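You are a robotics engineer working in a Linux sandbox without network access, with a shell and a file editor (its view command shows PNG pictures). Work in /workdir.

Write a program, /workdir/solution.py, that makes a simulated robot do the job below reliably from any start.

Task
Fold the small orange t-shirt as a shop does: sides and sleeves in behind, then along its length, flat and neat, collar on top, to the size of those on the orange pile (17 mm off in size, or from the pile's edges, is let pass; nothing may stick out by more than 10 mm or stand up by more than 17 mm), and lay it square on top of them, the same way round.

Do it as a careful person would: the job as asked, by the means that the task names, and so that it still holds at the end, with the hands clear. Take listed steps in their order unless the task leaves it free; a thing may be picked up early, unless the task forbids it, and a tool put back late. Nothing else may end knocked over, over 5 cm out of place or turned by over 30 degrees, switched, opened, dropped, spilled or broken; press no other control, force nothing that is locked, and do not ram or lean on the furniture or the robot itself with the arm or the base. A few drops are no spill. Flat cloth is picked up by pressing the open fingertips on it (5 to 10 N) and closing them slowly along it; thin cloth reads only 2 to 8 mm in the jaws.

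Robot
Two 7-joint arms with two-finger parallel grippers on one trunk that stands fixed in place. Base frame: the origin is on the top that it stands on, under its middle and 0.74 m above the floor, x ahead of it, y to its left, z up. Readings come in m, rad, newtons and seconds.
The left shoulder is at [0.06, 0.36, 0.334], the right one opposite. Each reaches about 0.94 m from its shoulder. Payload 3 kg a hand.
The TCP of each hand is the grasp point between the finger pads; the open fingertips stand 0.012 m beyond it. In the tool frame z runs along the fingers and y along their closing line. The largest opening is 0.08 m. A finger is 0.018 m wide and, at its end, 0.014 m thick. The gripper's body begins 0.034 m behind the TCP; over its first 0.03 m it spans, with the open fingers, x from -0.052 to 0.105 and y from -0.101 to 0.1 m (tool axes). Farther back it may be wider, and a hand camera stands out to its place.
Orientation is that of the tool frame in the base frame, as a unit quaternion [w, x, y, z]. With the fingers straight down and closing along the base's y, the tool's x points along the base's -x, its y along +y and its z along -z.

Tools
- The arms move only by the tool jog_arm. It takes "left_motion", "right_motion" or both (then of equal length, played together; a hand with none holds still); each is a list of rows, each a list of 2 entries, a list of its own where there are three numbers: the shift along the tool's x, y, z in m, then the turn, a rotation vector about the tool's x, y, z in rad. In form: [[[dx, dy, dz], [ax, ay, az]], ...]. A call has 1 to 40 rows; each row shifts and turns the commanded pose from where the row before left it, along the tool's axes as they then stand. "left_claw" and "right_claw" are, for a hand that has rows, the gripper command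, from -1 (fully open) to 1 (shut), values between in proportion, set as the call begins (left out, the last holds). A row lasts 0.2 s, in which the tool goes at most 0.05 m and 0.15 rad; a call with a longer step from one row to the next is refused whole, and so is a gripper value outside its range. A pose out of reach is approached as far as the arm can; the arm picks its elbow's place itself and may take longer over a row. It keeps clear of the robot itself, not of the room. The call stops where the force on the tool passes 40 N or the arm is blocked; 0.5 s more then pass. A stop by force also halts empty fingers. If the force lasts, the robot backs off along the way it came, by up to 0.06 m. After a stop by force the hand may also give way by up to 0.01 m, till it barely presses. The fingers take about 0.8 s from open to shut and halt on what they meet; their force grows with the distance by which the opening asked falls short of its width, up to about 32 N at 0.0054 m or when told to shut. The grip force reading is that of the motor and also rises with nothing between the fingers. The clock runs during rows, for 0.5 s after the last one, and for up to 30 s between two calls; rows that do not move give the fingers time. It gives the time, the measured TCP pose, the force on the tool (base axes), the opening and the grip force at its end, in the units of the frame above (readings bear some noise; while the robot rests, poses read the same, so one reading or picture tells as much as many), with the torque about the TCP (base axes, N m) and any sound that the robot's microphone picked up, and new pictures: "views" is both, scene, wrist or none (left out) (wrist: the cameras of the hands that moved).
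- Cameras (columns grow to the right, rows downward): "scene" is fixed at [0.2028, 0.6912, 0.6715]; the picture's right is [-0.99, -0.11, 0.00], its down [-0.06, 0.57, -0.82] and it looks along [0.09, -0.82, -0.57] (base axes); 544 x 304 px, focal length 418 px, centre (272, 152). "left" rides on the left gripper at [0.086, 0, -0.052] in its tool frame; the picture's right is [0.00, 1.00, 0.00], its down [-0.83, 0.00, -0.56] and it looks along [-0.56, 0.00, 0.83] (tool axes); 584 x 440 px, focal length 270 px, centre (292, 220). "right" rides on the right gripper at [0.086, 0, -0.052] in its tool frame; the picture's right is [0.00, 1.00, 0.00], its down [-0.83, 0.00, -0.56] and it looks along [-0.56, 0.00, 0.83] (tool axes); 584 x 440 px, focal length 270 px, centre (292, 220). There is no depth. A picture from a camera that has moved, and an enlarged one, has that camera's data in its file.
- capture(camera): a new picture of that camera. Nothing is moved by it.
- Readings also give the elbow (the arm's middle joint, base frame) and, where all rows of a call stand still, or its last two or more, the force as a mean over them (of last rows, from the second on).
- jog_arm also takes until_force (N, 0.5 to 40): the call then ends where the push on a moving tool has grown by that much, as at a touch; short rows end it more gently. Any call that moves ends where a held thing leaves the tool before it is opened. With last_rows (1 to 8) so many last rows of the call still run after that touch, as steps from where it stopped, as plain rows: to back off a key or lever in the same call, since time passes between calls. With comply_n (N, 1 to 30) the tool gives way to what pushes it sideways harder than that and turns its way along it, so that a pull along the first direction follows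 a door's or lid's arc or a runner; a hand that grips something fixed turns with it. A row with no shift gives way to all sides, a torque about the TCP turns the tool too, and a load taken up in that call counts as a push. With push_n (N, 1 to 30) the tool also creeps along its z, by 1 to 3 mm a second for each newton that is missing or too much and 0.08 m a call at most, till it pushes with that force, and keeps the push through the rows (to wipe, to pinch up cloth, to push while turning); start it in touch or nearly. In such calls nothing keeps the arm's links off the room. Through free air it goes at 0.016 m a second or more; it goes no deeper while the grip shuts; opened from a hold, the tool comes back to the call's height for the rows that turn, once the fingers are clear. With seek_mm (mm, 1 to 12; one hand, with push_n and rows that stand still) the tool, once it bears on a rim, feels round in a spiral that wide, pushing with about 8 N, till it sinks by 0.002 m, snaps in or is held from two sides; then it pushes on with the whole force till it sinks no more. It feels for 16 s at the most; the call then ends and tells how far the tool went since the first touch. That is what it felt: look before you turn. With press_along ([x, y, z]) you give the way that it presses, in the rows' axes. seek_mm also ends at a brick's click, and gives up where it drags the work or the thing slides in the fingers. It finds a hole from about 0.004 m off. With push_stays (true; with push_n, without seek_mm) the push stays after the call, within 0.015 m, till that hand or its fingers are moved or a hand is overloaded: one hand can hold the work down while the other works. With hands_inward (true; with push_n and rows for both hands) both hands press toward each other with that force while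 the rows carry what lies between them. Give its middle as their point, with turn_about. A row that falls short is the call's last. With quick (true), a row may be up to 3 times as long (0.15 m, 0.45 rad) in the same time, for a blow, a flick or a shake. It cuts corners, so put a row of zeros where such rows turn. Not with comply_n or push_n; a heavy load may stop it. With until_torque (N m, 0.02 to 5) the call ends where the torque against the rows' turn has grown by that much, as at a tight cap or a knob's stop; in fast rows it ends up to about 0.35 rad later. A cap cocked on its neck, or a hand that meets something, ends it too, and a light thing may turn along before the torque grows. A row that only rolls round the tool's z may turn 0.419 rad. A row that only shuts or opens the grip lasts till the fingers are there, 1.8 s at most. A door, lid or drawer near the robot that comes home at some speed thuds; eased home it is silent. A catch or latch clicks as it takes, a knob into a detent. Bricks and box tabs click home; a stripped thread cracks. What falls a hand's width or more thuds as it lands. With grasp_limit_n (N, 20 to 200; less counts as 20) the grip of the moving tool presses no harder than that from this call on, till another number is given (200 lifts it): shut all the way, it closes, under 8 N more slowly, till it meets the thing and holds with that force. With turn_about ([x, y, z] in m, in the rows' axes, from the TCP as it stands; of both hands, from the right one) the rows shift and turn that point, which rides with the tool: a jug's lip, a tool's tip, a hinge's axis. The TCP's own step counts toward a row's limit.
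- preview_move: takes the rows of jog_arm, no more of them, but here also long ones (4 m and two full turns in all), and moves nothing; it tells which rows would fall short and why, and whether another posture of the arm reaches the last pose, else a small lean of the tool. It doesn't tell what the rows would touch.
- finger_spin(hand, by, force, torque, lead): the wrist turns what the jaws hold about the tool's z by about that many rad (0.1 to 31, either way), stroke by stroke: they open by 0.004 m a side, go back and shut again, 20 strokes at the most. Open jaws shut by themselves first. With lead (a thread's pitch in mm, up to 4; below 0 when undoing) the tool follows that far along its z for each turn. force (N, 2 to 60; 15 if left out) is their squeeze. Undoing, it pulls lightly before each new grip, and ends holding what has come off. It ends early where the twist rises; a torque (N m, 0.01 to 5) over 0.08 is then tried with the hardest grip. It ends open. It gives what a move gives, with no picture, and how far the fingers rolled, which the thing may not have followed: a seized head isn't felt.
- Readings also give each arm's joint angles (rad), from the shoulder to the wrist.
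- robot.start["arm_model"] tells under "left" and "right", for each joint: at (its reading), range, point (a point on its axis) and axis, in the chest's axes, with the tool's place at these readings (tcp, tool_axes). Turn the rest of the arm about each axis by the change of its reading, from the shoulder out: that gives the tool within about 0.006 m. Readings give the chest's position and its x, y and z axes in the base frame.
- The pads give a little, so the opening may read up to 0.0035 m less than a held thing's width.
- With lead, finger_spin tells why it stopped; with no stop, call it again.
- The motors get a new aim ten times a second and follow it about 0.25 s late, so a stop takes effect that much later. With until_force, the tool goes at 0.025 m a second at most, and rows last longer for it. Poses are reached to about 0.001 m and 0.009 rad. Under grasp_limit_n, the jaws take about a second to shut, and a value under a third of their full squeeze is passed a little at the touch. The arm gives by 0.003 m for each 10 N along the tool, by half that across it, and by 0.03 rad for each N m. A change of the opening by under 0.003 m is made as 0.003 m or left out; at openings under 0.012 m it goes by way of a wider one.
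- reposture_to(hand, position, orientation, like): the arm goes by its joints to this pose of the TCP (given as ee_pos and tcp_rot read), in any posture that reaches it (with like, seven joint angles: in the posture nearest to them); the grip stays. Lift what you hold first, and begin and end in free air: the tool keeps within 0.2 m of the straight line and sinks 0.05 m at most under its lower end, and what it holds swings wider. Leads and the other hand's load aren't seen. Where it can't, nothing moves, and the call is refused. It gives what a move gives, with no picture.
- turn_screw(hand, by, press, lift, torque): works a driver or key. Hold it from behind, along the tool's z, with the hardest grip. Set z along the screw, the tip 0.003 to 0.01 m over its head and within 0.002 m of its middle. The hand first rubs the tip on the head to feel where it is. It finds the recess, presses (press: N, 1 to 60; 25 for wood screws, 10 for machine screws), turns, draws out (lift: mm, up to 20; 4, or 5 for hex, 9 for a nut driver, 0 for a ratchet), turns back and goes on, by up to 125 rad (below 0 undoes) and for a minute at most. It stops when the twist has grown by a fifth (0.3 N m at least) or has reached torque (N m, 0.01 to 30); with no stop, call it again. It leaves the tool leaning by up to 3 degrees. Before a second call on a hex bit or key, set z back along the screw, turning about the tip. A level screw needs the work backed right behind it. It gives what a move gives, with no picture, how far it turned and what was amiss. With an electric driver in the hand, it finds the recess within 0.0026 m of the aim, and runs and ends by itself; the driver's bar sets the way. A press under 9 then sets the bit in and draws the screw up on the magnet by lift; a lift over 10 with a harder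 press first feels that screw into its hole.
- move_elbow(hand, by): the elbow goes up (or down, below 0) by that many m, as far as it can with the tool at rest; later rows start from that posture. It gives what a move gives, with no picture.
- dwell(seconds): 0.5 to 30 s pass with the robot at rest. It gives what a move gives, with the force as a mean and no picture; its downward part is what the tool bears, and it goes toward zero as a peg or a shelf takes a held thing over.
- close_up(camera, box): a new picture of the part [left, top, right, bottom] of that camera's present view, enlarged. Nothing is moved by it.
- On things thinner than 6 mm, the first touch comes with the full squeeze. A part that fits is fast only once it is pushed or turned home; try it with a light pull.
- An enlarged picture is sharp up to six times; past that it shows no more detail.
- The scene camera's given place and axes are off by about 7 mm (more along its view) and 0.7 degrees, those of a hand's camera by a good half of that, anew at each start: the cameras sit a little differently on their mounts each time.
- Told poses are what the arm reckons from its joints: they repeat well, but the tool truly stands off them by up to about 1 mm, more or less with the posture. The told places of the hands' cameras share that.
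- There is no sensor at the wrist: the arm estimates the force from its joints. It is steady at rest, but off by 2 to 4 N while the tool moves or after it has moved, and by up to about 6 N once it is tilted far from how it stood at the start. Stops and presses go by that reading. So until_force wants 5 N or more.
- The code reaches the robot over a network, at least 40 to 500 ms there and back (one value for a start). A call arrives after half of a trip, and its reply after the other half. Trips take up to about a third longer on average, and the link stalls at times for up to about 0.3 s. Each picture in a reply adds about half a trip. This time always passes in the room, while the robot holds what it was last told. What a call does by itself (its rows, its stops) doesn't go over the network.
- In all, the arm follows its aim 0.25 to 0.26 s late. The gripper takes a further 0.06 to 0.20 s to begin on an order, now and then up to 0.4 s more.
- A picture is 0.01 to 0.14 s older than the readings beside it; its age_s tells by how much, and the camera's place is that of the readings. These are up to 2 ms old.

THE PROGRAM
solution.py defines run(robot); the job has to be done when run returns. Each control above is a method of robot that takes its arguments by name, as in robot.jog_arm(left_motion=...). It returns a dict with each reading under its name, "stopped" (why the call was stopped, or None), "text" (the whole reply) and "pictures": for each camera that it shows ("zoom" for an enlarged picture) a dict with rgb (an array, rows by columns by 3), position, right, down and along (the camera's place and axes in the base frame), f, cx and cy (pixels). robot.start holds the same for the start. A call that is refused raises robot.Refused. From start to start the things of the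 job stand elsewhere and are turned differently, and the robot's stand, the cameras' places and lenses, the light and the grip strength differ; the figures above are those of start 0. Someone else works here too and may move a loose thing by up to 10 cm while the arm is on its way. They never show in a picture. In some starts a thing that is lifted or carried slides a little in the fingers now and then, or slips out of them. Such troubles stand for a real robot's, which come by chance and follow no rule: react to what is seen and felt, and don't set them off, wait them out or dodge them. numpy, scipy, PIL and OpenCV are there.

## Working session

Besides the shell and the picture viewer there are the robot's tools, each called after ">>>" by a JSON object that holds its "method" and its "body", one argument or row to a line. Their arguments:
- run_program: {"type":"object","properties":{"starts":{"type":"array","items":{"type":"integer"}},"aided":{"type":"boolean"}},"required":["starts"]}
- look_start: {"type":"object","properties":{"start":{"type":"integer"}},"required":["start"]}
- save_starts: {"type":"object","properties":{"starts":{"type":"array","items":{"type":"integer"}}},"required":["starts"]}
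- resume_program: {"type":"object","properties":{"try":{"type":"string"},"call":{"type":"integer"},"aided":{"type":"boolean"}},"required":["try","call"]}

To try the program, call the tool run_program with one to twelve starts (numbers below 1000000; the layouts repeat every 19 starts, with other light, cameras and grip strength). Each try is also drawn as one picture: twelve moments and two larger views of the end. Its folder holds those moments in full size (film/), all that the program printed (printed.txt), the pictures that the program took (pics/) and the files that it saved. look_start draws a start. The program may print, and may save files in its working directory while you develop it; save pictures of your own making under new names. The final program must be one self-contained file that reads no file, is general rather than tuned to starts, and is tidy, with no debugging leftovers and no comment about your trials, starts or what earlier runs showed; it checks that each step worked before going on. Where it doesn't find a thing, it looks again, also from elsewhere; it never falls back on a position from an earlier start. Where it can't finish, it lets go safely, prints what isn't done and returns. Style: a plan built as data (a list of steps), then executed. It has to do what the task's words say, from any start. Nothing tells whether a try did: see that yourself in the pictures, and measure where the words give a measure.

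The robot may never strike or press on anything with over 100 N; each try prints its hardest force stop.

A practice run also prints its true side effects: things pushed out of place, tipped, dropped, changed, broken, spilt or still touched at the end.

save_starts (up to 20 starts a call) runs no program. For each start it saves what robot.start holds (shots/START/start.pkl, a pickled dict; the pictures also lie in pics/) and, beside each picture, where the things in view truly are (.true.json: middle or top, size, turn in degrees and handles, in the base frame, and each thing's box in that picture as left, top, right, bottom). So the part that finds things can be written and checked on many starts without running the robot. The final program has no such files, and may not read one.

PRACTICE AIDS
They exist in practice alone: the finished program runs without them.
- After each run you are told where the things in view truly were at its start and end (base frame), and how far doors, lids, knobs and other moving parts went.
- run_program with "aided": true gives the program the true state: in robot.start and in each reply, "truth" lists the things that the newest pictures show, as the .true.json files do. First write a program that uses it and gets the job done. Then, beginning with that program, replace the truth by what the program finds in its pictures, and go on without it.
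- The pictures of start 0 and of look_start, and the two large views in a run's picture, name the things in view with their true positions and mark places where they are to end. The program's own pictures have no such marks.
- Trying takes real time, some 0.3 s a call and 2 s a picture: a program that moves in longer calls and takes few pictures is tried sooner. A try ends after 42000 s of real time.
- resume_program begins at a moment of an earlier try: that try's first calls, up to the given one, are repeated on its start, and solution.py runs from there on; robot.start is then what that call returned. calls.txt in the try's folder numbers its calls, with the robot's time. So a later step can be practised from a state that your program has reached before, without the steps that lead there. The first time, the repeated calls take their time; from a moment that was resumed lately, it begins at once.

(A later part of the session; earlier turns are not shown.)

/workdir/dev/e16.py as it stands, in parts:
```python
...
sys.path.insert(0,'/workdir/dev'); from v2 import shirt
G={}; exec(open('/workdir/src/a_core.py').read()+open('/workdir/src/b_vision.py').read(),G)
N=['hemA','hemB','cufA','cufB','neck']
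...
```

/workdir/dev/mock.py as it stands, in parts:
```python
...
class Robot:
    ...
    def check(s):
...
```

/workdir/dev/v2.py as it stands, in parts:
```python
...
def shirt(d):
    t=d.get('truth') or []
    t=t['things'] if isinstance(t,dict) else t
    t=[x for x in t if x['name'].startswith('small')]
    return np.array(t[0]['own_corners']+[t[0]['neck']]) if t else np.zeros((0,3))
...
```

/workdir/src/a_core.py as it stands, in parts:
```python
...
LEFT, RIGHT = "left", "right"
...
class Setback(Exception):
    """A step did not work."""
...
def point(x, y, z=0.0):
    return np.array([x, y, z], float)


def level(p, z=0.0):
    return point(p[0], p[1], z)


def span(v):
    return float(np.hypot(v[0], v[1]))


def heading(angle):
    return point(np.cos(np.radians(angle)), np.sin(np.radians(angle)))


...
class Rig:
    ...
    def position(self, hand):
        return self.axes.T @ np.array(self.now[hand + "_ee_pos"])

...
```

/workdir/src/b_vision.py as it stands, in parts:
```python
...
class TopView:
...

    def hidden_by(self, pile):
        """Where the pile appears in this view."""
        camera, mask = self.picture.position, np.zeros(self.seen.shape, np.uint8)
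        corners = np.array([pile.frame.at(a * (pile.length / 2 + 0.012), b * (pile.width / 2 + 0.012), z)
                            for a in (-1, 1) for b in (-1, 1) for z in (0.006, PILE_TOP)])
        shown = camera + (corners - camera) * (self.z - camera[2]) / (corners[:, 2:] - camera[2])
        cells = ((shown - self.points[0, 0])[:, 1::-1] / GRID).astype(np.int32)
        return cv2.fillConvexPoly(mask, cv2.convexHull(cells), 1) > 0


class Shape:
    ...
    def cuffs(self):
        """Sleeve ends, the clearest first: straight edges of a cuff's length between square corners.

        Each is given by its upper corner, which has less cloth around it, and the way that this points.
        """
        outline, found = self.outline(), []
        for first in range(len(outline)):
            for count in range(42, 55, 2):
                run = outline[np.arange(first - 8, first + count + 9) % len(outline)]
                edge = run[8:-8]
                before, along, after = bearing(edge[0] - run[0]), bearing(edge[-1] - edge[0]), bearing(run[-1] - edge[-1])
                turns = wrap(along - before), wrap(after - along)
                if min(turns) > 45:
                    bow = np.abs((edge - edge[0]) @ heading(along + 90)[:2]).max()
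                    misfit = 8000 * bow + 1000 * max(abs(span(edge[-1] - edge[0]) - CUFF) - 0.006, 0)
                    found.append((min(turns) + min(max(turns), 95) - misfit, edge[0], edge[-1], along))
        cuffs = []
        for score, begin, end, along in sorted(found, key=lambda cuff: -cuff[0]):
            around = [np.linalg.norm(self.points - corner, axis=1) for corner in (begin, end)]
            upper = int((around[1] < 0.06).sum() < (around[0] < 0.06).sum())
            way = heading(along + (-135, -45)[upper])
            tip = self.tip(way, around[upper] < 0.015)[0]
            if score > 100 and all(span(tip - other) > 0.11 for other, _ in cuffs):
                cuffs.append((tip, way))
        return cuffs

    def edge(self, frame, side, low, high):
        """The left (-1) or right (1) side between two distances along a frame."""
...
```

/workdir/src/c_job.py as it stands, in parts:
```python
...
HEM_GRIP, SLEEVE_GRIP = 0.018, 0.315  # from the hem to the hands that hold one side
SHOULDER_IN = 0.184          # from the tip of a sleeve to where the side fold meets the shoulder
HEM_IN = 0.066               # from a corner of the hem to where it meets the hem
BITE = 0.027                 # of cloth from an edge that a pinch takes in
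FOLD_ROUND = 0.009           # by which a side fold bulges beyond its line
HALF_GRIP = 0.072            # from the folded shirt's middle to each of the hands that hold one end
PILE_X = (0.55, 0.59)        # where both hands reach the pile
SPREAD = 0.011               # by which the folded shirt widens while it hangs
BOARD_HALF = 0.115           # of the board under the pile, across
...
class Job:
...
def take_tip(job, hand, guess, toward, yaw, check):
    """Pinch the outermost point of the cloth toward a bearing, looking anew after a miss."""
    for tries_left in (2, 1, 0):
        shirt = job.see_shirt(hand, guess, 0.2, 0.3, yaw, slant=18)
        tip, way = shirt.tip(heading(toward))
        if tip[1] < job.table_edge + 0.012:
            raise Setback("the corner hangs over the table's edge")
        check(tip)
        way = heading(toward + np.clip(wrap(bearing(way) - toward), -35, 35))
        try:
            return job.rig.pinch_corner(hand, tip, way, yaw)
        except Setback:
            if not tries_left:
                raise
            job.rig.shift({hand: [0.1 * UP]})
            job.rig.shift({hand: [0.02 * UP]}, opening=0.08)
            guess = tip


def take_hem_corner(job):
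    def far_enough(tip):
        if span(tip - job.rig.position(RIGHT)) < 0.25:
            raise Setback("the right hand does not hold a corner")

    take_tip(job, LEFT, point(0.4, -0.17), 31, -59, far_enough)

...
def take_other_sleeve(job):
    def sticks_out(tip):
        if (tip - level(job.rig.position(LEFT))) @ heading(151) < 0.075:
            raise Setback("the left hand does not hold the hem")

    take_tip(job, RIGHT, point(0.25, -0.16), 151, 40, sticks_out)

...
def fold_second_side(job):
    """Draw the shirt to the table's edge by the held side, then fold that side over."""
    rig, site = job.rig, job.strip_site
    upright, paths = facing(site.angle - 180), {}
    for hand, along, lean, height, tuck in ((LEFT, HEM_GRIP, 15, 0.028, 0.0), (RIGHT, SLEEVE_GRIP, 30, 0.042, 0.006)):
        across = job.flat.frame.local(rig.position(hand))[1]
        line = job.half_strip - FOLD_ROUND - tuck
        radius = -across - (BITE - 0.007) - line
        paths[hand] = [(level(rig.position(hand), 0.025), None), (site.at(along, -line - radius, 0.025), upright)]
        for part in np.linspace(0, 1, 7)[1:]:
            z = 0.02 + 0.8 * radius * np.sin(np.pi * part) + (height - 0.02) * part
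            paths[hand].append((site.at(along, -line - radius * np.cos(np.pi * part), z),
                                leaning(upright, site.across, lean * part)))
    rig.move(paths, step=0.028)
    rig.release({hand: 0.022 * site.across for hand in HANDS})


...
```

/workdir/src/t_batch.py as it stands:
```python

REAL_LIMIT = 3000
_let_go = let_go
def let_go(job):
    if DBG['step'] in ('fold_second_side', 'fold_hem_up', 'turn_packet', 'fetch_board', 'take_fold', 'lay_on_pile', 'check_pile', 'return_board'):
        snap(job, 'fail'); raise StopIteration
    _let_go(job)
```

```bash
cd /workdir && python3 dev/e16.py 031 022; cat dev/mock.py
```

```text
022_s0/07_other_sleeve l hemA 0.014 tip [ 0.19 -0.14] cufB 0.011 span 0.293 cuffs [ 0.19 -0.14]@149(0.012)
022_s15/05_other_sleeve l hemB 0.071 tip [ 0.26 -0.22] cufA 0.012 span 0.267 cuffs [ 0.47 -0.04]@85(0.291)
022_s15/11_other_sleeve l cufA 0.024 tip [ 0.27 -0.18] hemB 0.009 span 0.232 cuffs 
022_s18/07_other_sleeve l hemB 0.080 tip [ 0.28 -0.19] cufA 0.037 span 0.233 cuffs [ 0.52 -0.1 ]@-5(0.242)
022_s18/12_other_sleeve l neck 0.039 tip [ 0.4  -0.05] cufB 0.016 span 0.073 cuffs [ 0.4  -0.05]@143(0.014)
022_s2/05_other_sleeve l hemB 0.019 tip [ 0.35 -0.15] hemA 0.031 span 0.154 cuffs [ 0.47 -0.04]@85(0.262)
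022_s2/09_other_sleeve l cufB 0.008 tip [ 0.29 -0.15] neck 0.054 span 0.196 cuffs 
022_s2/14_other_sleeve l hemB 0.026 tip [ 0.24 -0.19] cufA 0.018 span 0.268 cuffs [ 0.24 -0.19]@161(0.017) [ 0.47 -0.04]@84(0.289) [ 0.5  -0.29]@-25(0.141)
022_s3/08_other_sleeve l cufA 0.021 tip [ 0.24 -0.16] neck 0.053 span 0.247 cuffs 
022_s3/13_other_sleeve l hemA 0.029 tip [ 0.22 -0.15] cufB 0.012 span 0.262 cuffs [ 0.22 -0.15]@154(0.012)
022_s5/06_other_sleeve l hemA 0.046 tip [ 0.32 -0.09] hemB 0.025 span 0.149 cuffs [ 0.52 -0.11]@-5(0.230)
022_s5/07_other_sleeve l hemA 0.046 tip [ 0.33 -0.09] hemB 0.021 span 0.145 cuffs 
022_s5/08_other_sleeve l hemA 0.046 tip [ 0.33 -0.09] hemB 0.021 span 0.145 cuffs 
022_s5/12_other_sleeve l neck 0.019 tip [ 0.37 -0.09] cufB 0.046 span 0.102 cuffs [ 0.52 -0.11]@-5(0.134)
022_s5/16_other_sleeve l neck 0.017 tip [ 0.34 -0.13] cufB 0.018 span 0.150 cuffs 
031_s0/10_hem_corner r cufA 0.150 tip [ 0.23 -0.22] hemA 0.015 span 0.161 cuffs 
031_s0/13_hem_corner r hemA 0.023 tip [ 0.47 -0.16] cufA 0.065 span 0.396 cuffs 
031_s0/14_other_sleeve l cufA 0.088 tip [ 0.33 -0.11] neck 0.086 span 0.147 cuffs 
031_s0/15_other_sleeve l cufA 0.088 tip [ 0.33 -0.12] neck 0.098 span 0.156 cuffs [ 0.7  -0.12]@-14(0.250)
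031_s0/18_hem_corner r cufA 0.152 tip [ 0.35 -0.26] hemA 0.020 span 0.254 cuffs 
031_s0/19_other_sleeve l hemA 0.009 tip [ 0.34 -0.2 ] cufB 0.028 span 0.190 cuffs [ 0.48 -0.05]@84(0.177)
031_s0/22_hem_corner r hemA 0.067 tip [ 0.33 -0.2 ] cufA 0.064 span 0.250 cuffs 
031_s0/25_hem_corner r cufA 0.071 tip [ 0.35 -0.16] hemA 0.024 span 0.293 cuffs 
031_s0/26_other_sleeve l hemA 0.038 tip [ 0.26 -0.22] cufB 0.013 span 0.261 cuffs [ 0.48 -0.05]@85(0.269)
031_s15/05_hem_corner r cufB 0.022 tip [ 0.46 -0.12] hemB 0.050 span 0.400 cuffs [ 0.19 -0.38]@-102(0.117)
031_s15/06_hem_corner r cufB 0.022 tip [ 0.45 -0.1 ] hemB 0.057 span 0.406 cuffs 
031_s15/07_other_sleeve l hemB 0.125 tip [ 0.34 -0.02] cufA 0.006 span 0.140 cuffs 
031_s15/13_hem_corner r hemB 0.032 tip [ 0.41 -0.05] cufB 0.001 span 0.402 cuffs [ 0.41 -0.05]@67(0.010)
031_s15/14_hem_corner r hemB 0.032 tip [ 0.42 -0.04] cufB 0.001 span 0.417 cuffs [ 0.41 -0.03]@67(0.010)
031_s15/15_hem_corner r hemB 0.032 tip [ 0.42 -0.04] cufB 0.000 span 0.419 cuffs [ 0.42 -0.03]@67(0.008)
031_s15/18_hem_corner r cufB 0.015 tip [ 0.38 -0.11] hemB 0.011 span 0.344 cuffs 
031_s15/19_other_sleeve l hemB 0.009 tip [ 0.24 -0.13] cufA 0.011 span 0.238 cuffs [ 0.45 -0.02]@85(0.241) [ 0.24 -0.13]@148(0.011)
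031_s18/10_hem_corner r cufA 0.141 tip [ 0.3  -0.23] hemA 0.042 span 0.234 cuffs 
031_s18/13_hem_corner r hemA 0.053 tip [ 0.33 -0.16] neck 0.054 span 0.301 cuffs [ 0.19 -0.37]@-106(0.188)
031_s18/14_other_sleeve l neck 0.070 tip [ 0.37 -0.03] cufA 0.008 span 0.107 cuffs [ 0.41 -0.32]@-114(0.159)
031_s18/17_hem_corner r cufA 0.109 tip [ 0.35 -0.18] hemA 0.051 span 0.298 cuffs 
031_s18/18_other_sleeve l hemA 0.036 tip [ 0.33 -0.16] hemB 0.012 span 0.174 cuffs [ 0.39 -0.33]@-114(0.079) [ 0.47 -0.04]@84(0.120)
031_s18/21_hem_corner r hemA 0.069 tip [ 0.32 -0.2 ] cufA 0.002 span 0.266 cuffs 
031_s18/22_other_sleeve l cufA 0.017 tip [ 0.34 -0.13] neck 0.051 span 0.149 cuffs [ 0.52 -0.1 ]@-5(0.066) [ 0.45 -0.02]@85(0.049)
031_s2/11_hem_corner r hemA 0.180 tip [ 0.28 -0.24] cufA 0.009 span 0.204 cuffs [ 0.28 -0.25]@8(0.012)
031_s2/14_hem_corner r cufA 0.016 tip [ 0.41 -0.16] hemA 0.008 span 0.359 cuffs 
031_s2/15_other_sleeve l hemA 0.015 tip [ 0.25 -0.12] cufB 0.017 span 0.231 cuffs [ 0.47 -0.04]@84(0.239) [ 0.25 -0.12]@143(0.018)
031_s3/07_hem_corner r cufB 0.021 tip [ 0.45 -0.14] hemB 0.070 span 0.409 cuffs [ 0.19 -0.39]@-119(0.105)
031_s3/08_other_sleeve l hemB 0.133 tip [ 0.33 -0.03] cufA 0.012 span 0.142 cuffs 
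031_s3/11_hem_corner r cufB 0.018 tip [ 0.45 -0.15] hemB 0.025 span 0.402 cuffs [ 0.19 -0.39]@-118(0.119)
031_s3/12_other_sleeve l hemB 0.031 tip [ 0.23 -0.1 ] cufA 0.012 span 0.241 cuffs [ 0.33 -0.35]@-115(0.114) [ 0.23 -0.1 ]@148(0.012)
031_s5/20_hem_corner r cufA 0.138 tip [ 0.26 -0.2 ] hemA 0.027 span 0.218 cuffs 
031_s5/23_hem_corner r hemA 0.039 tip [ 0.34 -0.06] cufA 0.088 span 0.375 cuffs 
031_s5/24_other_sleeve l cufA 0.082 tip [ 0.31 -0.15] neck 0.114 span 0.184 cuffs [ 0.47 -0.31]@-25(0.196) [ 0.51 -0.09]@-4(0.025) [ 0.27 -0.3 ]@-150(0.001)
031_s5/29_hem_corner r hemB 0.090 tip [ 0.31 -0.18] cufB 0.014 span 0.269 cuffs 
031_s5/30_other_sleeve l cufB 0.019 tip [ 0.34 -0.21] hemA 0.013 span 0.202 cuffs [ 0.53 -0.19]@30(0.144)
import sys,os,pickle,numpy as np,cv2
from scipy.spatial.transform import Rotation as Rot
G={}; exec(open('/workdir/solution.py').read(),G); globals().update({k:G[k] for k in 'Arm point heading turn UP Frame level HANDS'.split()})
sys.path.insert(0,'/workdir/dev'); from tab import TAB
os.makedirs('/tmp/mock',exist_ok=True); os.chdir('/tmp/mock')
AX=turn(UP,45)
MAT={0:(-0.044,-0.311),1:(-0.005,-0.305),2:(0.099,-0.416),3:(0.106,-0.464),5:(0.109,-0.455),7:(0.055,-0.302),9:(0.058,-0.404),15:(0.107,-0.306),17:(0,-0.417),18:(-0.092,-0.36),11:(0.115,-0.356)}
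def segd(a,b,c,d):
    u=np.linspace(0,1,12)[:,None]; return np.linalg.norm((a+u*(b-a))[:,None]-(c+u*(d-c))[None],axis=-1).min()
class Robot:
    class Refused(Exception): pass
    def __init__(s,k):
        s.start=pickle.load(open(f'/workdir/shots/{k}/start.pkl','rb')); s.k=k; s.t=0
        s.arm={h:Arm(s.start['arm_model'][h],np.array(s.start['chest position'])) for h in HANDS}
        s.q={h:np.array(s.start[h+'_joint angles']) for h in HANDS}; s.w={h:0.08 for h in HANDS}; s.pile=Frame(AX.T@level(TAB[k][1]),TAB[k][2]+45); s.worst={}
    def reply(s,stopped=None):
        r=dict(stopped=stopped,text='',time_s=s.t)
        for h in HANDS:
            p,R,_,_=s.arm[h].forward(s.q[h]); r.update({h+'_ee_pos':p,h+'_tcp_rot':np.roll(Rot.from_matrix(R).as_quat(),1),h+'_grip_width':s.w[h],h+'_wrist_force':[0,0,0]})
        return r
    def check(s):
        L={}; m={}
        for h in HANDS:
            p,R,P,_=s.arm[h].forward(s.q[h]); L[h]=[P[0],P[3],P[4],P[6],p-0.05*R[:,2]]
            m[h[0]+'lim']=np.minimum(s.q[h]-s.arm[h].low,s.arm[h].high-s.q[h]).min()
            m[h[0]+'pole']=min(segd(a,b,point(0,0,0),point(0,0,0.9)) for a,b in zip(L[h],L[h][1:]))-0.1
        m['arms']=min(segd(a,b,c,d) for a,b in zip(L['left'],L['left'][1:]) for c,d in zip(L['right'],L['right'][1:]))-0.14
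        for k,v in m.items():
            if v<0.02:
                key=(G['DBG']['step'],k)
                if v<s.worst.get(key,(9,))[0]:
                    h='left' if k[0]=='l' else 'right'; s.worst[key]=(round(float(v),3),G['DBG']['calls'],(AX.T@s.arm[h].forward(s.q[h])[0]).round(2).tolist(),s.q[h].round(2).tolist())
    def jog_arm(s,**a):
        hs=[h for h in HANDS if h+'_motion' in a]; cmd={h:s.arm[h].forward(s.q[h])[:2] for h in hs}; p0=AX.T@s.arm['left'].forward(s.q['left'])[0]
        assert len({len(a[h+'_motion']) for h in hs})==1 and len(a[hs[0]+'_motion'])<=40
        for i in range(len(a[hs[0]+'_motion']) if a.get('until_force')!=5 else 5):
            for h in hs:
                d,r=a[h+'_motion'][i]; assert np.linalg.norm(d)<=0.05 and np.linalg.norm(r)<=0.15
                p,R=cmd[h]; p=p+R@d; R=R@Rot.from_rotvec(r).as_matrix(); cmd[h]=p,R
                for j in range(4):
                    p1,R1,P,A=s.arm[h].forward(s.q[h]); J=np.vstack([np.cross(A,p1-P).T,A.T]); e=np.r_[p-p1,Rot.from_matrix(R@R1.T).as_rotvec()]
                    s.q[h]=s.q[h]+J.T@np.linalg.solve(J@J.T+1e-5*np.eye(6),e)
            s.check(); s.t+=0.2
        for h in hs:
            if h+'_claw' in a: assert -1<=a[h+'_claw']<=1; s.w[h]=max(0.003,0.04*(1-a[h+'_claw']))
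        p1=AX.T@s.arm['left'].forward(s.q['left'])[0]
        if G['DBG']['step'] in('make_room','return_board','fetch_board') and p0[2]<0.02 and p1[2]<0.02 and np.linalg.norm(p1-p0)>0.03:
            d=level(p1-p0); s.pile=Frame(s.pile.origin+d*(1-0.031/np.linalg.norm(d)),s.pile.angle)
        s.t+=0.7; return s.reply('touch' if a.get('until_force')==5 else None)
    def reposture_to(s,hand,position,orientation,like=None):
        if like is None: print('  no IK',G['DBG']['step'],hand,AX.T@position); raise s.Refused('x')
        q0=s.q[hand]
        for u in np.linspace(0,1,8): s.q[hand]=q0+u*(np.array(like)-q0); s.check()
        s.t+=4; return s.reply()
    def capture(s,camera): return s.close_up('left',[0,0,584,440])
    def close_up(s,camera,box):
        p,R,_,_=s.arm[camera].forward(s.q[camera]); z=584/(box[2]-box[0])
        pic=dict(position=p+R@[0.086,0,-0.052],right=R@[0,1,0],down=R@[-0.8265,0,-0.563],along=R@[-0.563,0,0.8265],f=270*z,cx=(292-box[0])*z,cy=(220-box[1])*z,rgb=np.full((int((box[3]-box[1])*z),584,3),150,np.uint8))
        P=G['Picture'](pic,AX)
        def poly(pts,c): cv2.fillPoly(pic['rgb'],[np.round(P.pixels(np.array(pts))).astype(np.int32)],c)
        def rect(F,a0,a1,l0,l1,z,c): poly([F.at(a0,l0,z),F.at(a0,l1,z),F.at(a1,l1,z),F.at(a1,l0,z)],c)
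        mx,my=MAT[s.k]; F=Frame(point(mx,my),0); O=(215,100,45)
        rect(F,0,0.6,0.042,0.2,0,(150,120,95)); rect(F,0,0.444,-0.354,0,0,(45,60,110))
        rect(s.pile,-0.14,0.14,-0.115,0.115,0.006,(50,50,50)); rect(s.pile,-0.112,0.112,-0.093,0.093,0.032,O); rect(s.pile,-0.064,0.014,-0.05,0.05,0.046,(240,240,240))
        st=G['DBG']['step']; job=G.get('JOB')
        if st in('pick_up','bring_into_reach'):
            c=AX.T@level(TAB[s.k][0])
            if st=='pick_up' and c[0]<0.185: c=point(0.215,-0.16)
            F=Frame(c,-140); poly([F.at(*x) for x in((0.115,0.045),(0.08,0.045),(0,0.1),(-0.09,0),(0,-0.1),(0.095,-0.047),(0.115,-0.047))],O)
        if st=='take_hem_corner': F=Frame(point(0.38,-0.13),215); poly([F.at(*x) for x in((0,0),(0.15,0.06),(0.35,0),(0.15,-0.06))],O)
        if st=='take_opposite_corner': F=Frame(point(0.19,-0.26),35); poly([F.at(*x) for x in((0,0),(0.15,0.06),(0.3,0),(0.15,-0.06))],O)
        if st=='take_other_sleeve': poly([point(0.24,-0.15),point(0.45,-0.06),point(0.45,-0.35),point(0.3,-0.33)],O)
        if st in('take_fold_line','check_flat'): poly([job.site.at(*x) for x in((0,0.093),(0,-0.15),(0.24,-0.15),(0.225,-0.21),(0.315,-0.25),(0.38,-0.15),(0.425,-0.05),(0.425,0.05),(0.40,0.093))],O)
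        if st=='fold_hem_up': rect(job.strip_site,0,0.425,-0.092,0.092,0.01,O)
        if st in('take_fold','turn_packet'): rect(job.packet,0,0.217,-0.092,0.092,0.018,O)
        if st=='square_up' and not getattr(s,'nudged',0): s.nudged=1; rect(Frame(s.pile.at(0.015,0.015),s.pile.angle+6),-0.112,0.112,-0.093,0.093,0.06,O)
        s.t+=0.5; return {**s.reply(),'pictures':{'zoom':pic}}
_i=G['Job'].__init__
def init(self,r): _i(self,r); G['JOB']=self
G['Job'].__init__=init
for k in map(int,sys.argv[1:]):
    if os.path.exists('log.txt'): os.remove('log.txt')
    r=Robot(k); G['run'](r); print(k,'t=%.0f'%r.t); [print('   ',*x) for x in r.worst.items()]; sys.stdout.flush(); os.system('grep PRINT log.txt | grep -v folded')
```

```bash
cd /workdir && cp -r src /tmp/src_bak_2 && python3 - <<'E'
import re
p='src/c_job.py'; s=open(p).read()
s=s.replace("HEM_IN = 0.066 ","HEM_IN = 0.07  ").replace("SPREAD = 0.011 ","SPREAD = 0.015 ").replace("HALF_GRIP = 0.072 ","HALF_GRIP = 0.071 ")
s=s.replace("(LEFT, HEM_GRIP, 15, 0.028, 0.0)","(LEFT, HEM_GRIP, 15, 0.028, 0.005)")
s=s.replace("        check(tip)\n","        check(tip, any(span(tip - cuff) < 0.03 for cuff, _ in shirt.cuffs()))\n")
s=s.replace('''    def far_enough(tip):
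        if span(tip - job.rig.position(RIGHT)) < 0.25:
            raise Setback("the right hand does not hold a corner")

    take_tip(job, LEFT, point(0.4, -0.17), 31, -59, far_enough)''','''    def check(tip, is_cuff):
        if is_cuff or span(tip - job.rig.position(RIGHT)) < 0.32:
            raise Setback("the right hand does not hold a sleeve's end")

    take_tip(job, LEFT, point(0.4, -0.17), 31, -59, check)''')
s=s.replace('''    def sticks_out(tip):
        if (tip - level(job.rig.position(LEFT))) @ heading(151) < 0.075:
            raise Setback("the left hand does not hold the hem")

    take_tip(job, RIGHT, point(0.25, -0.16), 151, 40, sticks_out)''','''    def check(tip, is_cuff):
        if span(tip - job.rig.position(LEFT)) < (0.18 if is_cuff else 0.21):
            raise Setback("the left hand does not hold the hem's corner")

    take_tip(job, RIGHT, point(0.25, -0.16), 151, 40, check)''')
open(p,'w').write(s)
p='src/b_vision.py'; s=open(p).read()
s=s.replace('''            if score > 100 and all(span(tip - other) > 0.11 for other, _ in cuffs):''','''            whole = self.view.shows(begin, 0.012) and self.view.shows(end, 0.012)
            if score > 100 and whole and all(span(tip - other) > 0.11 for other, _ in cuffs):''')
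s=s.replace('''    def hidden_by(self, pile):''','''    def shows(self, place, radius):
        return self.seen[np.linalg.norm(self.points[..., :2] - place[:2], axis=-1) < radius].all()

    def hidden_by(self, pile):''')
s=s.replace('''                    found.append((min(turns) + min(max(turns), 95) - misfit, edge[0], edge[-1], along))''','''                    found.append((min(turns) + min(max(turns), 95) - misfit, edge[0], edge[-1], along))''')
s=s.replace('''        for score, begin, end, along in sorted(found, key=lambda cuff: -cuff[0]):
''','''        for _, begin, end, along in sorted((cuff for cuff in found if cuff[0] > 100), key=lambda cuff: -cuff[0]):
''').replace("if score > 100 and whole and all","if whole and all")
open(p,'w').write(s)
E
sed -i 's/REAL_LIMIT = 3000/REAL_LIMIT = 4200/' src/t_batch.py
python3 dev/e16.py 031 | cut -c1-150 | head -40; src/mk.sh z_hook.py t_batch.py; timeout 500 python3 dev/mock.py 1 2>&1 | tail -20
```

```text
031_s0/10_hem_corner r cufA 0.150 tip [ 0.23 -0.22] hemA 0.015 span 0.161 cuffs 
031_s0/13_hem_corner r hemA 0.023 tip [ 0.47 -0.16] cufA 0.065 span 0.396 cuffs 
031_s0/14_other_sleeve l cufA 0.088 tip [ 0.33 -0.11] neck 0.086 span 0.147 cuffs 
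031_s0/15_other_sleeve l cufA 0.088 tip [ 0.33 -0.12] neck 0.098 span 0.156 cuffs 
031_s0/18_hem_corner r cufA 0.152 tip [ 0.35 -0.26] hemA 0.020 span 0.254 cuffs 
031_s0/19_other_sleeve l hemA 0.009 tip [ 0.34 -0.2 ] cufB 0.028 span 0.190 cuffs 
031_s0/22_hem_corner r hemA 0.067 tip [ 0.33 -0.2 ] cufA 0.064 span 0.250 cuffs 
031_s0/25_hem_corner r cufA 0.071 tip [ 0.35 -0.16] hemA 0.024 span 0.293 cuffs 
031_s0/26_other_sleeve l hemA 0.038 tip [ 0.26 -0.22] cufB 0.013 span 0.261 cuffs 
031_s15/05_hem_corner r cufB 0.022 tip [ 0.46 -0.12] hemB 0.050 span 0.400 cuffs 
031_s15/06_hem_corner r cufB 0.022 tip [ 0.45 -0.1 ] hemB 0.057 span 0.406 cuffs 
031_s15/07_other_sleeve l hemB 0.125 tip [ 0.34 -0.02] cufA 0.006 span 0.140 cuffs 
031_s15/13_hem_corner r hemB 0.032 tip [ 0.41 -0.05] cufB 0.001 span 0.402 cuffs [ 0.41 -0.05]@67(0.010)
031_s15/14_hem_corner r hemB 0.032 tip [ 0.42 -0.04] cufB 0.001 span 0.417 cuffs [ 0.41 -0.03]@67(0.010)
031_s15/15_hem_corner r hemB 0.032 tip [ 0.42 -0.04] cufB 0.000 span 0.419 cuffs [ 0.42 -0.03]@67(0.008)
031_s15/18_hem_corner r cufB 0.015 tip [ 0.38 -0.11] hemB 0.011 span 0.344 cuffs 
031_s15/19_other_sleeve l hemB 0.009 tip [ 0.24 -0.13] cufA 0.011 span 0.238 cuffs [ 0.24 -0.13]@148(0.011)
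031_s18/10_hem_corner r cufA 0.141 tip [ 0.3  -0.23] hemA 0.042 span 0.234 cuffs 
031_s18/13_hem_corner r hemA 0.053 tip [ 0.33 -0.16] neck 0.054 span 0.301 cuffs 
031_s18/14_other_sleeve l neck 0.070 tip [ 0.37 -0.03] cufA 0.008 span 0.107 cuffs 
031_s18/17_hem_corner r cufA 0.109 tip [ 0.35 -0.18] hemA 0.051 span 0.298 cuffs 
031_s18/18_other_sleeve l hemA 0.036 tip [ 0.33 -0.16] hemB 0.012 span 0.174 cuffs 
031_s18/21_hem_corner r hemA 0.069 tip [ 0.32 -0.2 ] cufA 0.002 span 0.266 cuffs 
031_s18/22_other_sleeve l cufA 0.017 tip [ 0.34 -0.13] neck 0.051 span 0.149 cuffs 
031_s2/11_hem_corner r hemA 0.180 tip [ 0.28 -0.24] cufA 0.009 span 0.204 cuffs [ 0.28 -0.25]@8(0.012)
031_s2/14_hem_corner r cufA 0.016 tip [ 0.41 -0.16] hemA 0.008 span 0.359 cuffs 
031_s2/15_other_sleeve l hemA 0.015 tip [ 0.25 -0.12] cufB 0.017 span 0.231 cuffs [ 0.25 -0.12]@143(0.018)
031_s3/07_hem_corner r cufB 0.021 tip [ 0.45 -0.14] hemB 0.070 span 0.409 cuffs 
031_s3/08_other_sleeve l hemB 0.133 tip [ 0.33 -0.03] cufA 0.012 span 0.142 cuffs 
031_s3/11_hem_corner r cufB 0.018 tip [ 0.45 -0.15] hemB 0.025 span 0.402 cuffs 
031_s3/12_other_sleeve l hemB 0.031 tip [ 0.23 -0.1 ] cufA 0.012 span 0.241 cuffs [ 0.23 -0.1 ]@148(0.012)
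031_s5/20_hem_corner r cufA 0.138 tip [ 0.26 -0.2 ] hemA 0.027 span 0.218 cuffs 
031_s5/23_hem_corner r hemA 0.039 tip [ 0.34 -0.06] cufA 0.088 span 0.375 cuffs 
031_s5/24_other_sleeve l cufA 0.082 tip [ 0.31 -0.15] neck 0.114 span 0.184 cuffs [ 0.27 -0.3 ]@-150(0.001)
031_s5/29_hem_corner r hemB 0.090 tip [ 0.31 -0.18] cufB 0.014 span 0.269 cuffs 
031_s5/30_other_sleeve l cufB 0.019 tip [ 0.34 -0.21] hemA 0.013 span 0.202 cuffs 
1 t=515
PRINT Could not take the corner of its hem: the right hand does not hold a sleeve's end.
PRINT Could not take the corner of its hem: the right hand does not hold a sleeve's end.
PRINT Could not take the corner of its hem: the right hand does not hold a sleeve's end.
PRINT Could not take the corner of its hem: the right hand does not hold a sleeve's end.
PRINT Could not take the corner of its hem: the right hand does not hold a sleeve's end.
PRINT Could not take the corner of its hem: the right hand does not hold a sleeve's end.
PRINT Could not take the corner of its hem: the right hand does not hold a sleeve's end.
PRINT Could not take the corner of its hem: the right hand does not hold a sleeve's end.
PRINT Could not take the corner of its hem: the right hand does not hold a sleeve's end.
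```

```bash
cd /workdir && sed -i "s/F=Frame(point(0.38,-0.13),215)/F=Frame(point(0.43,-0.11),215)/" dev/mock.py && timeout 500 python3 dev/mock.py 1 2>&1 | tail -20
```

```text
1 t=337
    ('lay_doubled', 'lpole') (0.008, 44, [0.47, -0.06, 0.12], [-1.03, -0.93, 1.53, 2.82, 1.26, 1.02, -0.04])
    ('take_other_sleeve', 'lpole') (0.008, 52, [0.47, -0.06, 0.12], [-1.03, -0.93, 1.53, 2.82, 1.26, 1.02, -0.04])
    ('lay_flat', 'lpole') (0.008, 53, [0.47, -0.07, 0.14], [-1.02, -0.94, 1.48, 2.79, 1.21, 1.05, -0.0])
    ('lay_flat', 'arms') (-0.022, 54, [0.22, -0.04, 0.26], [1.64, -0.11, -0.36, 2.44, 0.34, 0.67, -0.28])
    ('lay_flat', 'rpole') (-0.001, 54, [0.23, 0.05, 0.15], [1.7, 0.26, -0.26, 2.3, 1.07, 0.43, -0.12])
    ('lay_folded', 'rpole') (-0.057, 70, [0.14, 0.01, 0.02], [1.95, 0.5, -0.36, 2.39, 1.73, 0.37, -3.8])
    ('lay_folded', 'rlim') (-0.15, 70, [0.14, 0.01, 0.02], [1.95, 0.5, -0.36, 2.39, 1.73, 0.37, -3.8])
    ('check_flat', 'rpole') (-0.029, 72, [0.14, 0.01, 0.15], [2.05, 0.06, -0.51, 2.6, 0.99, 0.31, -3.15])
    ('fold_hem_up', 'arms') (0.002, 97, [0.15, -0.32, 0.14], [0.71, -0.13, 0.02, 2.84, 0.0, 0.43, -1.63])
    ('turn_packet', 'arms') (0.002, 104, [0.17, -0.25, 0.08], [0.92, 0.14, -0.01, 2.76, 0.0, 0.24, 0.13])
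    ('take_fold', 'arms') (0.0, 125, [0.19, -0.13, 0.04], [1.23, 0.35, -0.05, 2.52, -0.3, 0.33, 0.69])
    ('lay_on_pile', 'arms') (0.0, 128, [0.19, -0.14, 0.05], [1.12, 0.32, 0.02, 2.56, -0.23, 0.29, 0.58])
```

>>> {"method": "run_program", "body": {
  "starts": [1,4,7,9,13,18],
  "aided": true
}}

```text
start 1: the program ran to its end; ended at 151 s after 129 calls; force stops 0; side effects: kt board was pushed out of place; kt tee is still touched; picture: runs/045_start1/film.png
truly, at the start (base frame, m): small orange t-shirt middle [0.265, 0.038, 0.022], its own corners (two of the hem, then the upper outer ends) [[0.316, 0.015, 0.003], [0.258, 0.037, 0.002], [0.291, 0.103, 0.001], [0.207, -0.071, 0.002]], the middle of its top edge [0.209, 0.049, 0.002], 22% lying open; folded orange t-shirt middle [0.531, 0.274, 0.037], turned 51.0 degrees; folded orange t-shirt middle [0.517, 0.276, 0.016], turned 49.0 degrees; shirt board middle [0.524, 0.274, 0.003], turned 50.0 degrees
truly, at the end (base frame, m): small orange t-shirt middle [0.332, -0.015, 0.108], its own corners (two of the hem, then the upper outer ends) [[0.263, -0.028, 0.082], [0.282, 0.006, 0.213], [0.284, -0.123, 0.066], [0.427, 0.084, 0.005]], the middle of its top edge [0.33, 0.012, 0.003], 20% lying open; folded orange t-shirt middle [0.612, 0.377, 0.037], turned 53.0 degrees; folded orange t-shirt middle [0.596, 0.377, 0.016], turned 51.0 degrees; shirt board middle [0.605, 0.376, 0.003], turned 52.0 degrees

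start 4: the program ran to its end; ended at 428 s after 186 calls; force stops 0; side effects: kt board was pushed out of place; picture: runs/045_start4/film.png
truly, at the start (base frame, m): small orange t-shirt middle [0.325, 0.08, 0.022], its own corners (two of the hem, then the upper outer ends) [[0.373, 0.051, 0.003], [0.318, 0.08, 0.002], [0.358, 0.142, 0.001], [0.254, -0.021, 0.002]], the middle of its top edge [0.27, 0.098, 0.002], 22% lying open; folded orange t-shirt middle [0.551, 0.309, 0.037], turned 69.0 degrees; folded orange t-shirt middle [0.541, 0.309, 0.016], turned 67.0 degrees; shirt board middle [0.545, 0.306, 0.003], turned 68.0 degrees
truly, at the end (base frame, m): small orange t-shirt middle [0.385, 0.004, 0.013], its own corners (two of the hem, then the upper outer ends) [[0.285, -0.067, 0.014], [0.341, -0.103, 0.008], [0.349, 0.009, 0.011], [0.427, -0.05, 0.007]], the middle of its top edge [0.298, -0.045, 0.002], 25% lying open

start 7: the program ran to its end; ended at 600 s after 277 calls; force stops 0; side effects: kt board was pushed out of place; picture: runs/045_start7/film.png
truly, at the start (base frame, m): small orange t-shirt middle [0.294, 0.146, 0.022], its own corners (two of the hem, then the upper outer ends) [[0.35, 0.141, 0.003], [0.288, 0.143, 0.002], [0.298, 0.216, 0.001], [0.274, 0.025, 0.002]], the middle of its top edge [0.237, 0.139, 0.002], 22% lying open; folded orange t-shirt middle [0.537, 0.405, 0.037], turned 27.0 degrees; folded orange t-shirt middle [0.529, 0.41, 0.016], turned 24.0 degrees; shirt board middle [0.53, 0.407, 0.003], turned 26.0 degrees
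truly, at the end (base frame, m): small orange t-shirt middle [0.316, -0.062, 0.018], its own corners (two of the hem, then the upper outer ends) [[0.413, 0.072, 0.004], [0.396, -0.008, 0.002], [0.26, -0.14, 0.001], [0.285, -0.034, 0.046]], the middle of its top edge [0.239, -0.11, 0.027], 34% lying open; folded orange t-shirt middle [0.585, 0.428, 0.037], turned 27.0 degrees; folded orange t-shirt middle [0.577, 0.434, 0.016], turned 25.0 degrees; shirt board middle [0.578, 0.431, 0.003], turned 26.0 degrees

start 9: the program ran to its end; ended at 580 s after 259 calls; force stops 0; side effects: kt board was pushed out of place; picture: runs/045_start9/film.png
truly, at the start (base frame, m): small orange t-shirt middle [0.322, 0.066, 0.022], its own corners (two of the hem, then the upper outer ends) [[0.364, 0.03, 0.003], [0.315, 0.067, 0.002], [0.364, 0.122, 0.001], [0.236, -0.023, 0.002]], the middle of its top edge [0.27, 0.093, 0.002], 22% lying open; folded orange t-shirt middle [0.589, 0.31, 0.037], turned 74.0 degrees; folded orange t-shirt middle [0.582, 0.311, 0.016], turned 71.0 degrees; shirt board middle [0.583, 0.307, 0.003], turned 73.0 degrees
truly, at the end (base frame, m): small orange t-shirt middle [0.313, 0.115, 0.006], its own corners (two of the hem, then the upper outer ends) [[0.543, 0.164, 0.002], [0.457, 0.289, 0.008], [0.261, 0.015, 0.008], [0.317, -0.075, 0.004]], the middle of its top edge [0.113, 0.062, 0.003], 63% lying open; folded orange t-shirt middle [0.617, 0.406, 0.037], turned 75.0 degrees; folded orange t-shirt middle [0.61, 0.406, 0.016], turned 72.0 degrees; shirt board middle [0.611, 0.403, 0.003], turned 74.0 degrees

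start 13: the program ran to its end; ended at 420 s after 248 calls; force stops 0; side effects: kt board was pushed out of place; kt tee is still touched; picture: runs/045_start13/film.png
truly, at the start (base frame, m): small orange t-shirt middle [0.351, 0.061, 0.022], its own corners (two of the hem, then the upper outer ends) [[0.399, 0.032, 0.003], [0.344, 0.061, 0.002], [0.384, 0.123, 0.001], [0.28, -0.04, 0.002]], the middle of its top edge [0.296, 0.079, 0.002], 22% lying open; folded orange t-shirt middle [0.572, 0.166, 0.037], turned 45.0 degrees; folded orange t-shirt middle [0.563, 0.171, 0.016], turned 42.0 degrees; shirt board middle [0.565, 0.166, 0.003], turned 43.0 degrees
truly, at the end (base frame, m): small orange t-shirt middle [0.343, -0.102, 0.052], its own corners (two of the hem, then the upper outer ends) [[0.449, 0.066, 0.02], [0.357, -0.034, 0.004], [0.316, -0.176, 0.185], [0.311, -0.009, 0.005]], the middle of its top edge [0.287, -0.16, 0.149], 26% lying open; folded orange t-shirt middle [0.687, 0.281, 0.037], turned 46.0 degrees; folded orange t-shirt middle [0.677, 0.285, 0.016], turned 44.0 degrees; shirt board middle [0.68, 0.281, 0.003], turned 45.0 degrees

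start 18: the program ran to its end; ended at 205 s after 150 calls; force stops 7, the hardest at 61 N; side effects: kt board was pushed out of place; kt tee is still touched; picture: runs/045_start18/film.png
truly, at the start (base frame, m): small orange t-shirt middle [0.213, -0.051, 0.022], its own corners (two of the hem, then the upper outer ends) [[0.262, -0.078, 0.003], [0.206, -0.051, 0.002], [0.243, 0.012, 0.001], [0.147, -0.155, 0.002]], the middle of its top edge [0.157, -0.035, 0.002], 22% lying open; folded orange t-shirt middle [0.422, 0.192, 0.037], turned 57.0 degrees; shirt board middle [0.415, 0.191, 0.003], turned 56.0 degrees
truly, at the end (base frame, m): small orange t-shirt middle [0.359, -0.011, 0.113], its own corners (two of the hem, then the upper outer ends) [[0.389, 0.105, 0.003], [0.42, -0.01, 0.06], [0.321, 0.013, 0.297], [0.379, 0.046, 0.001]], the middle of its top edge [0.291, -0.015, 0.086], 14% lying open; folded orange t-shirt middle [0.557, 0.392, 0.037], turned 56.0 degrees; folded orange t-shirt middle [0.541, 0.391, 0.016], turned 54.0 degrees; shirt board middle [0.55, 0.391, 0.003], turned 55.0 degrees
```

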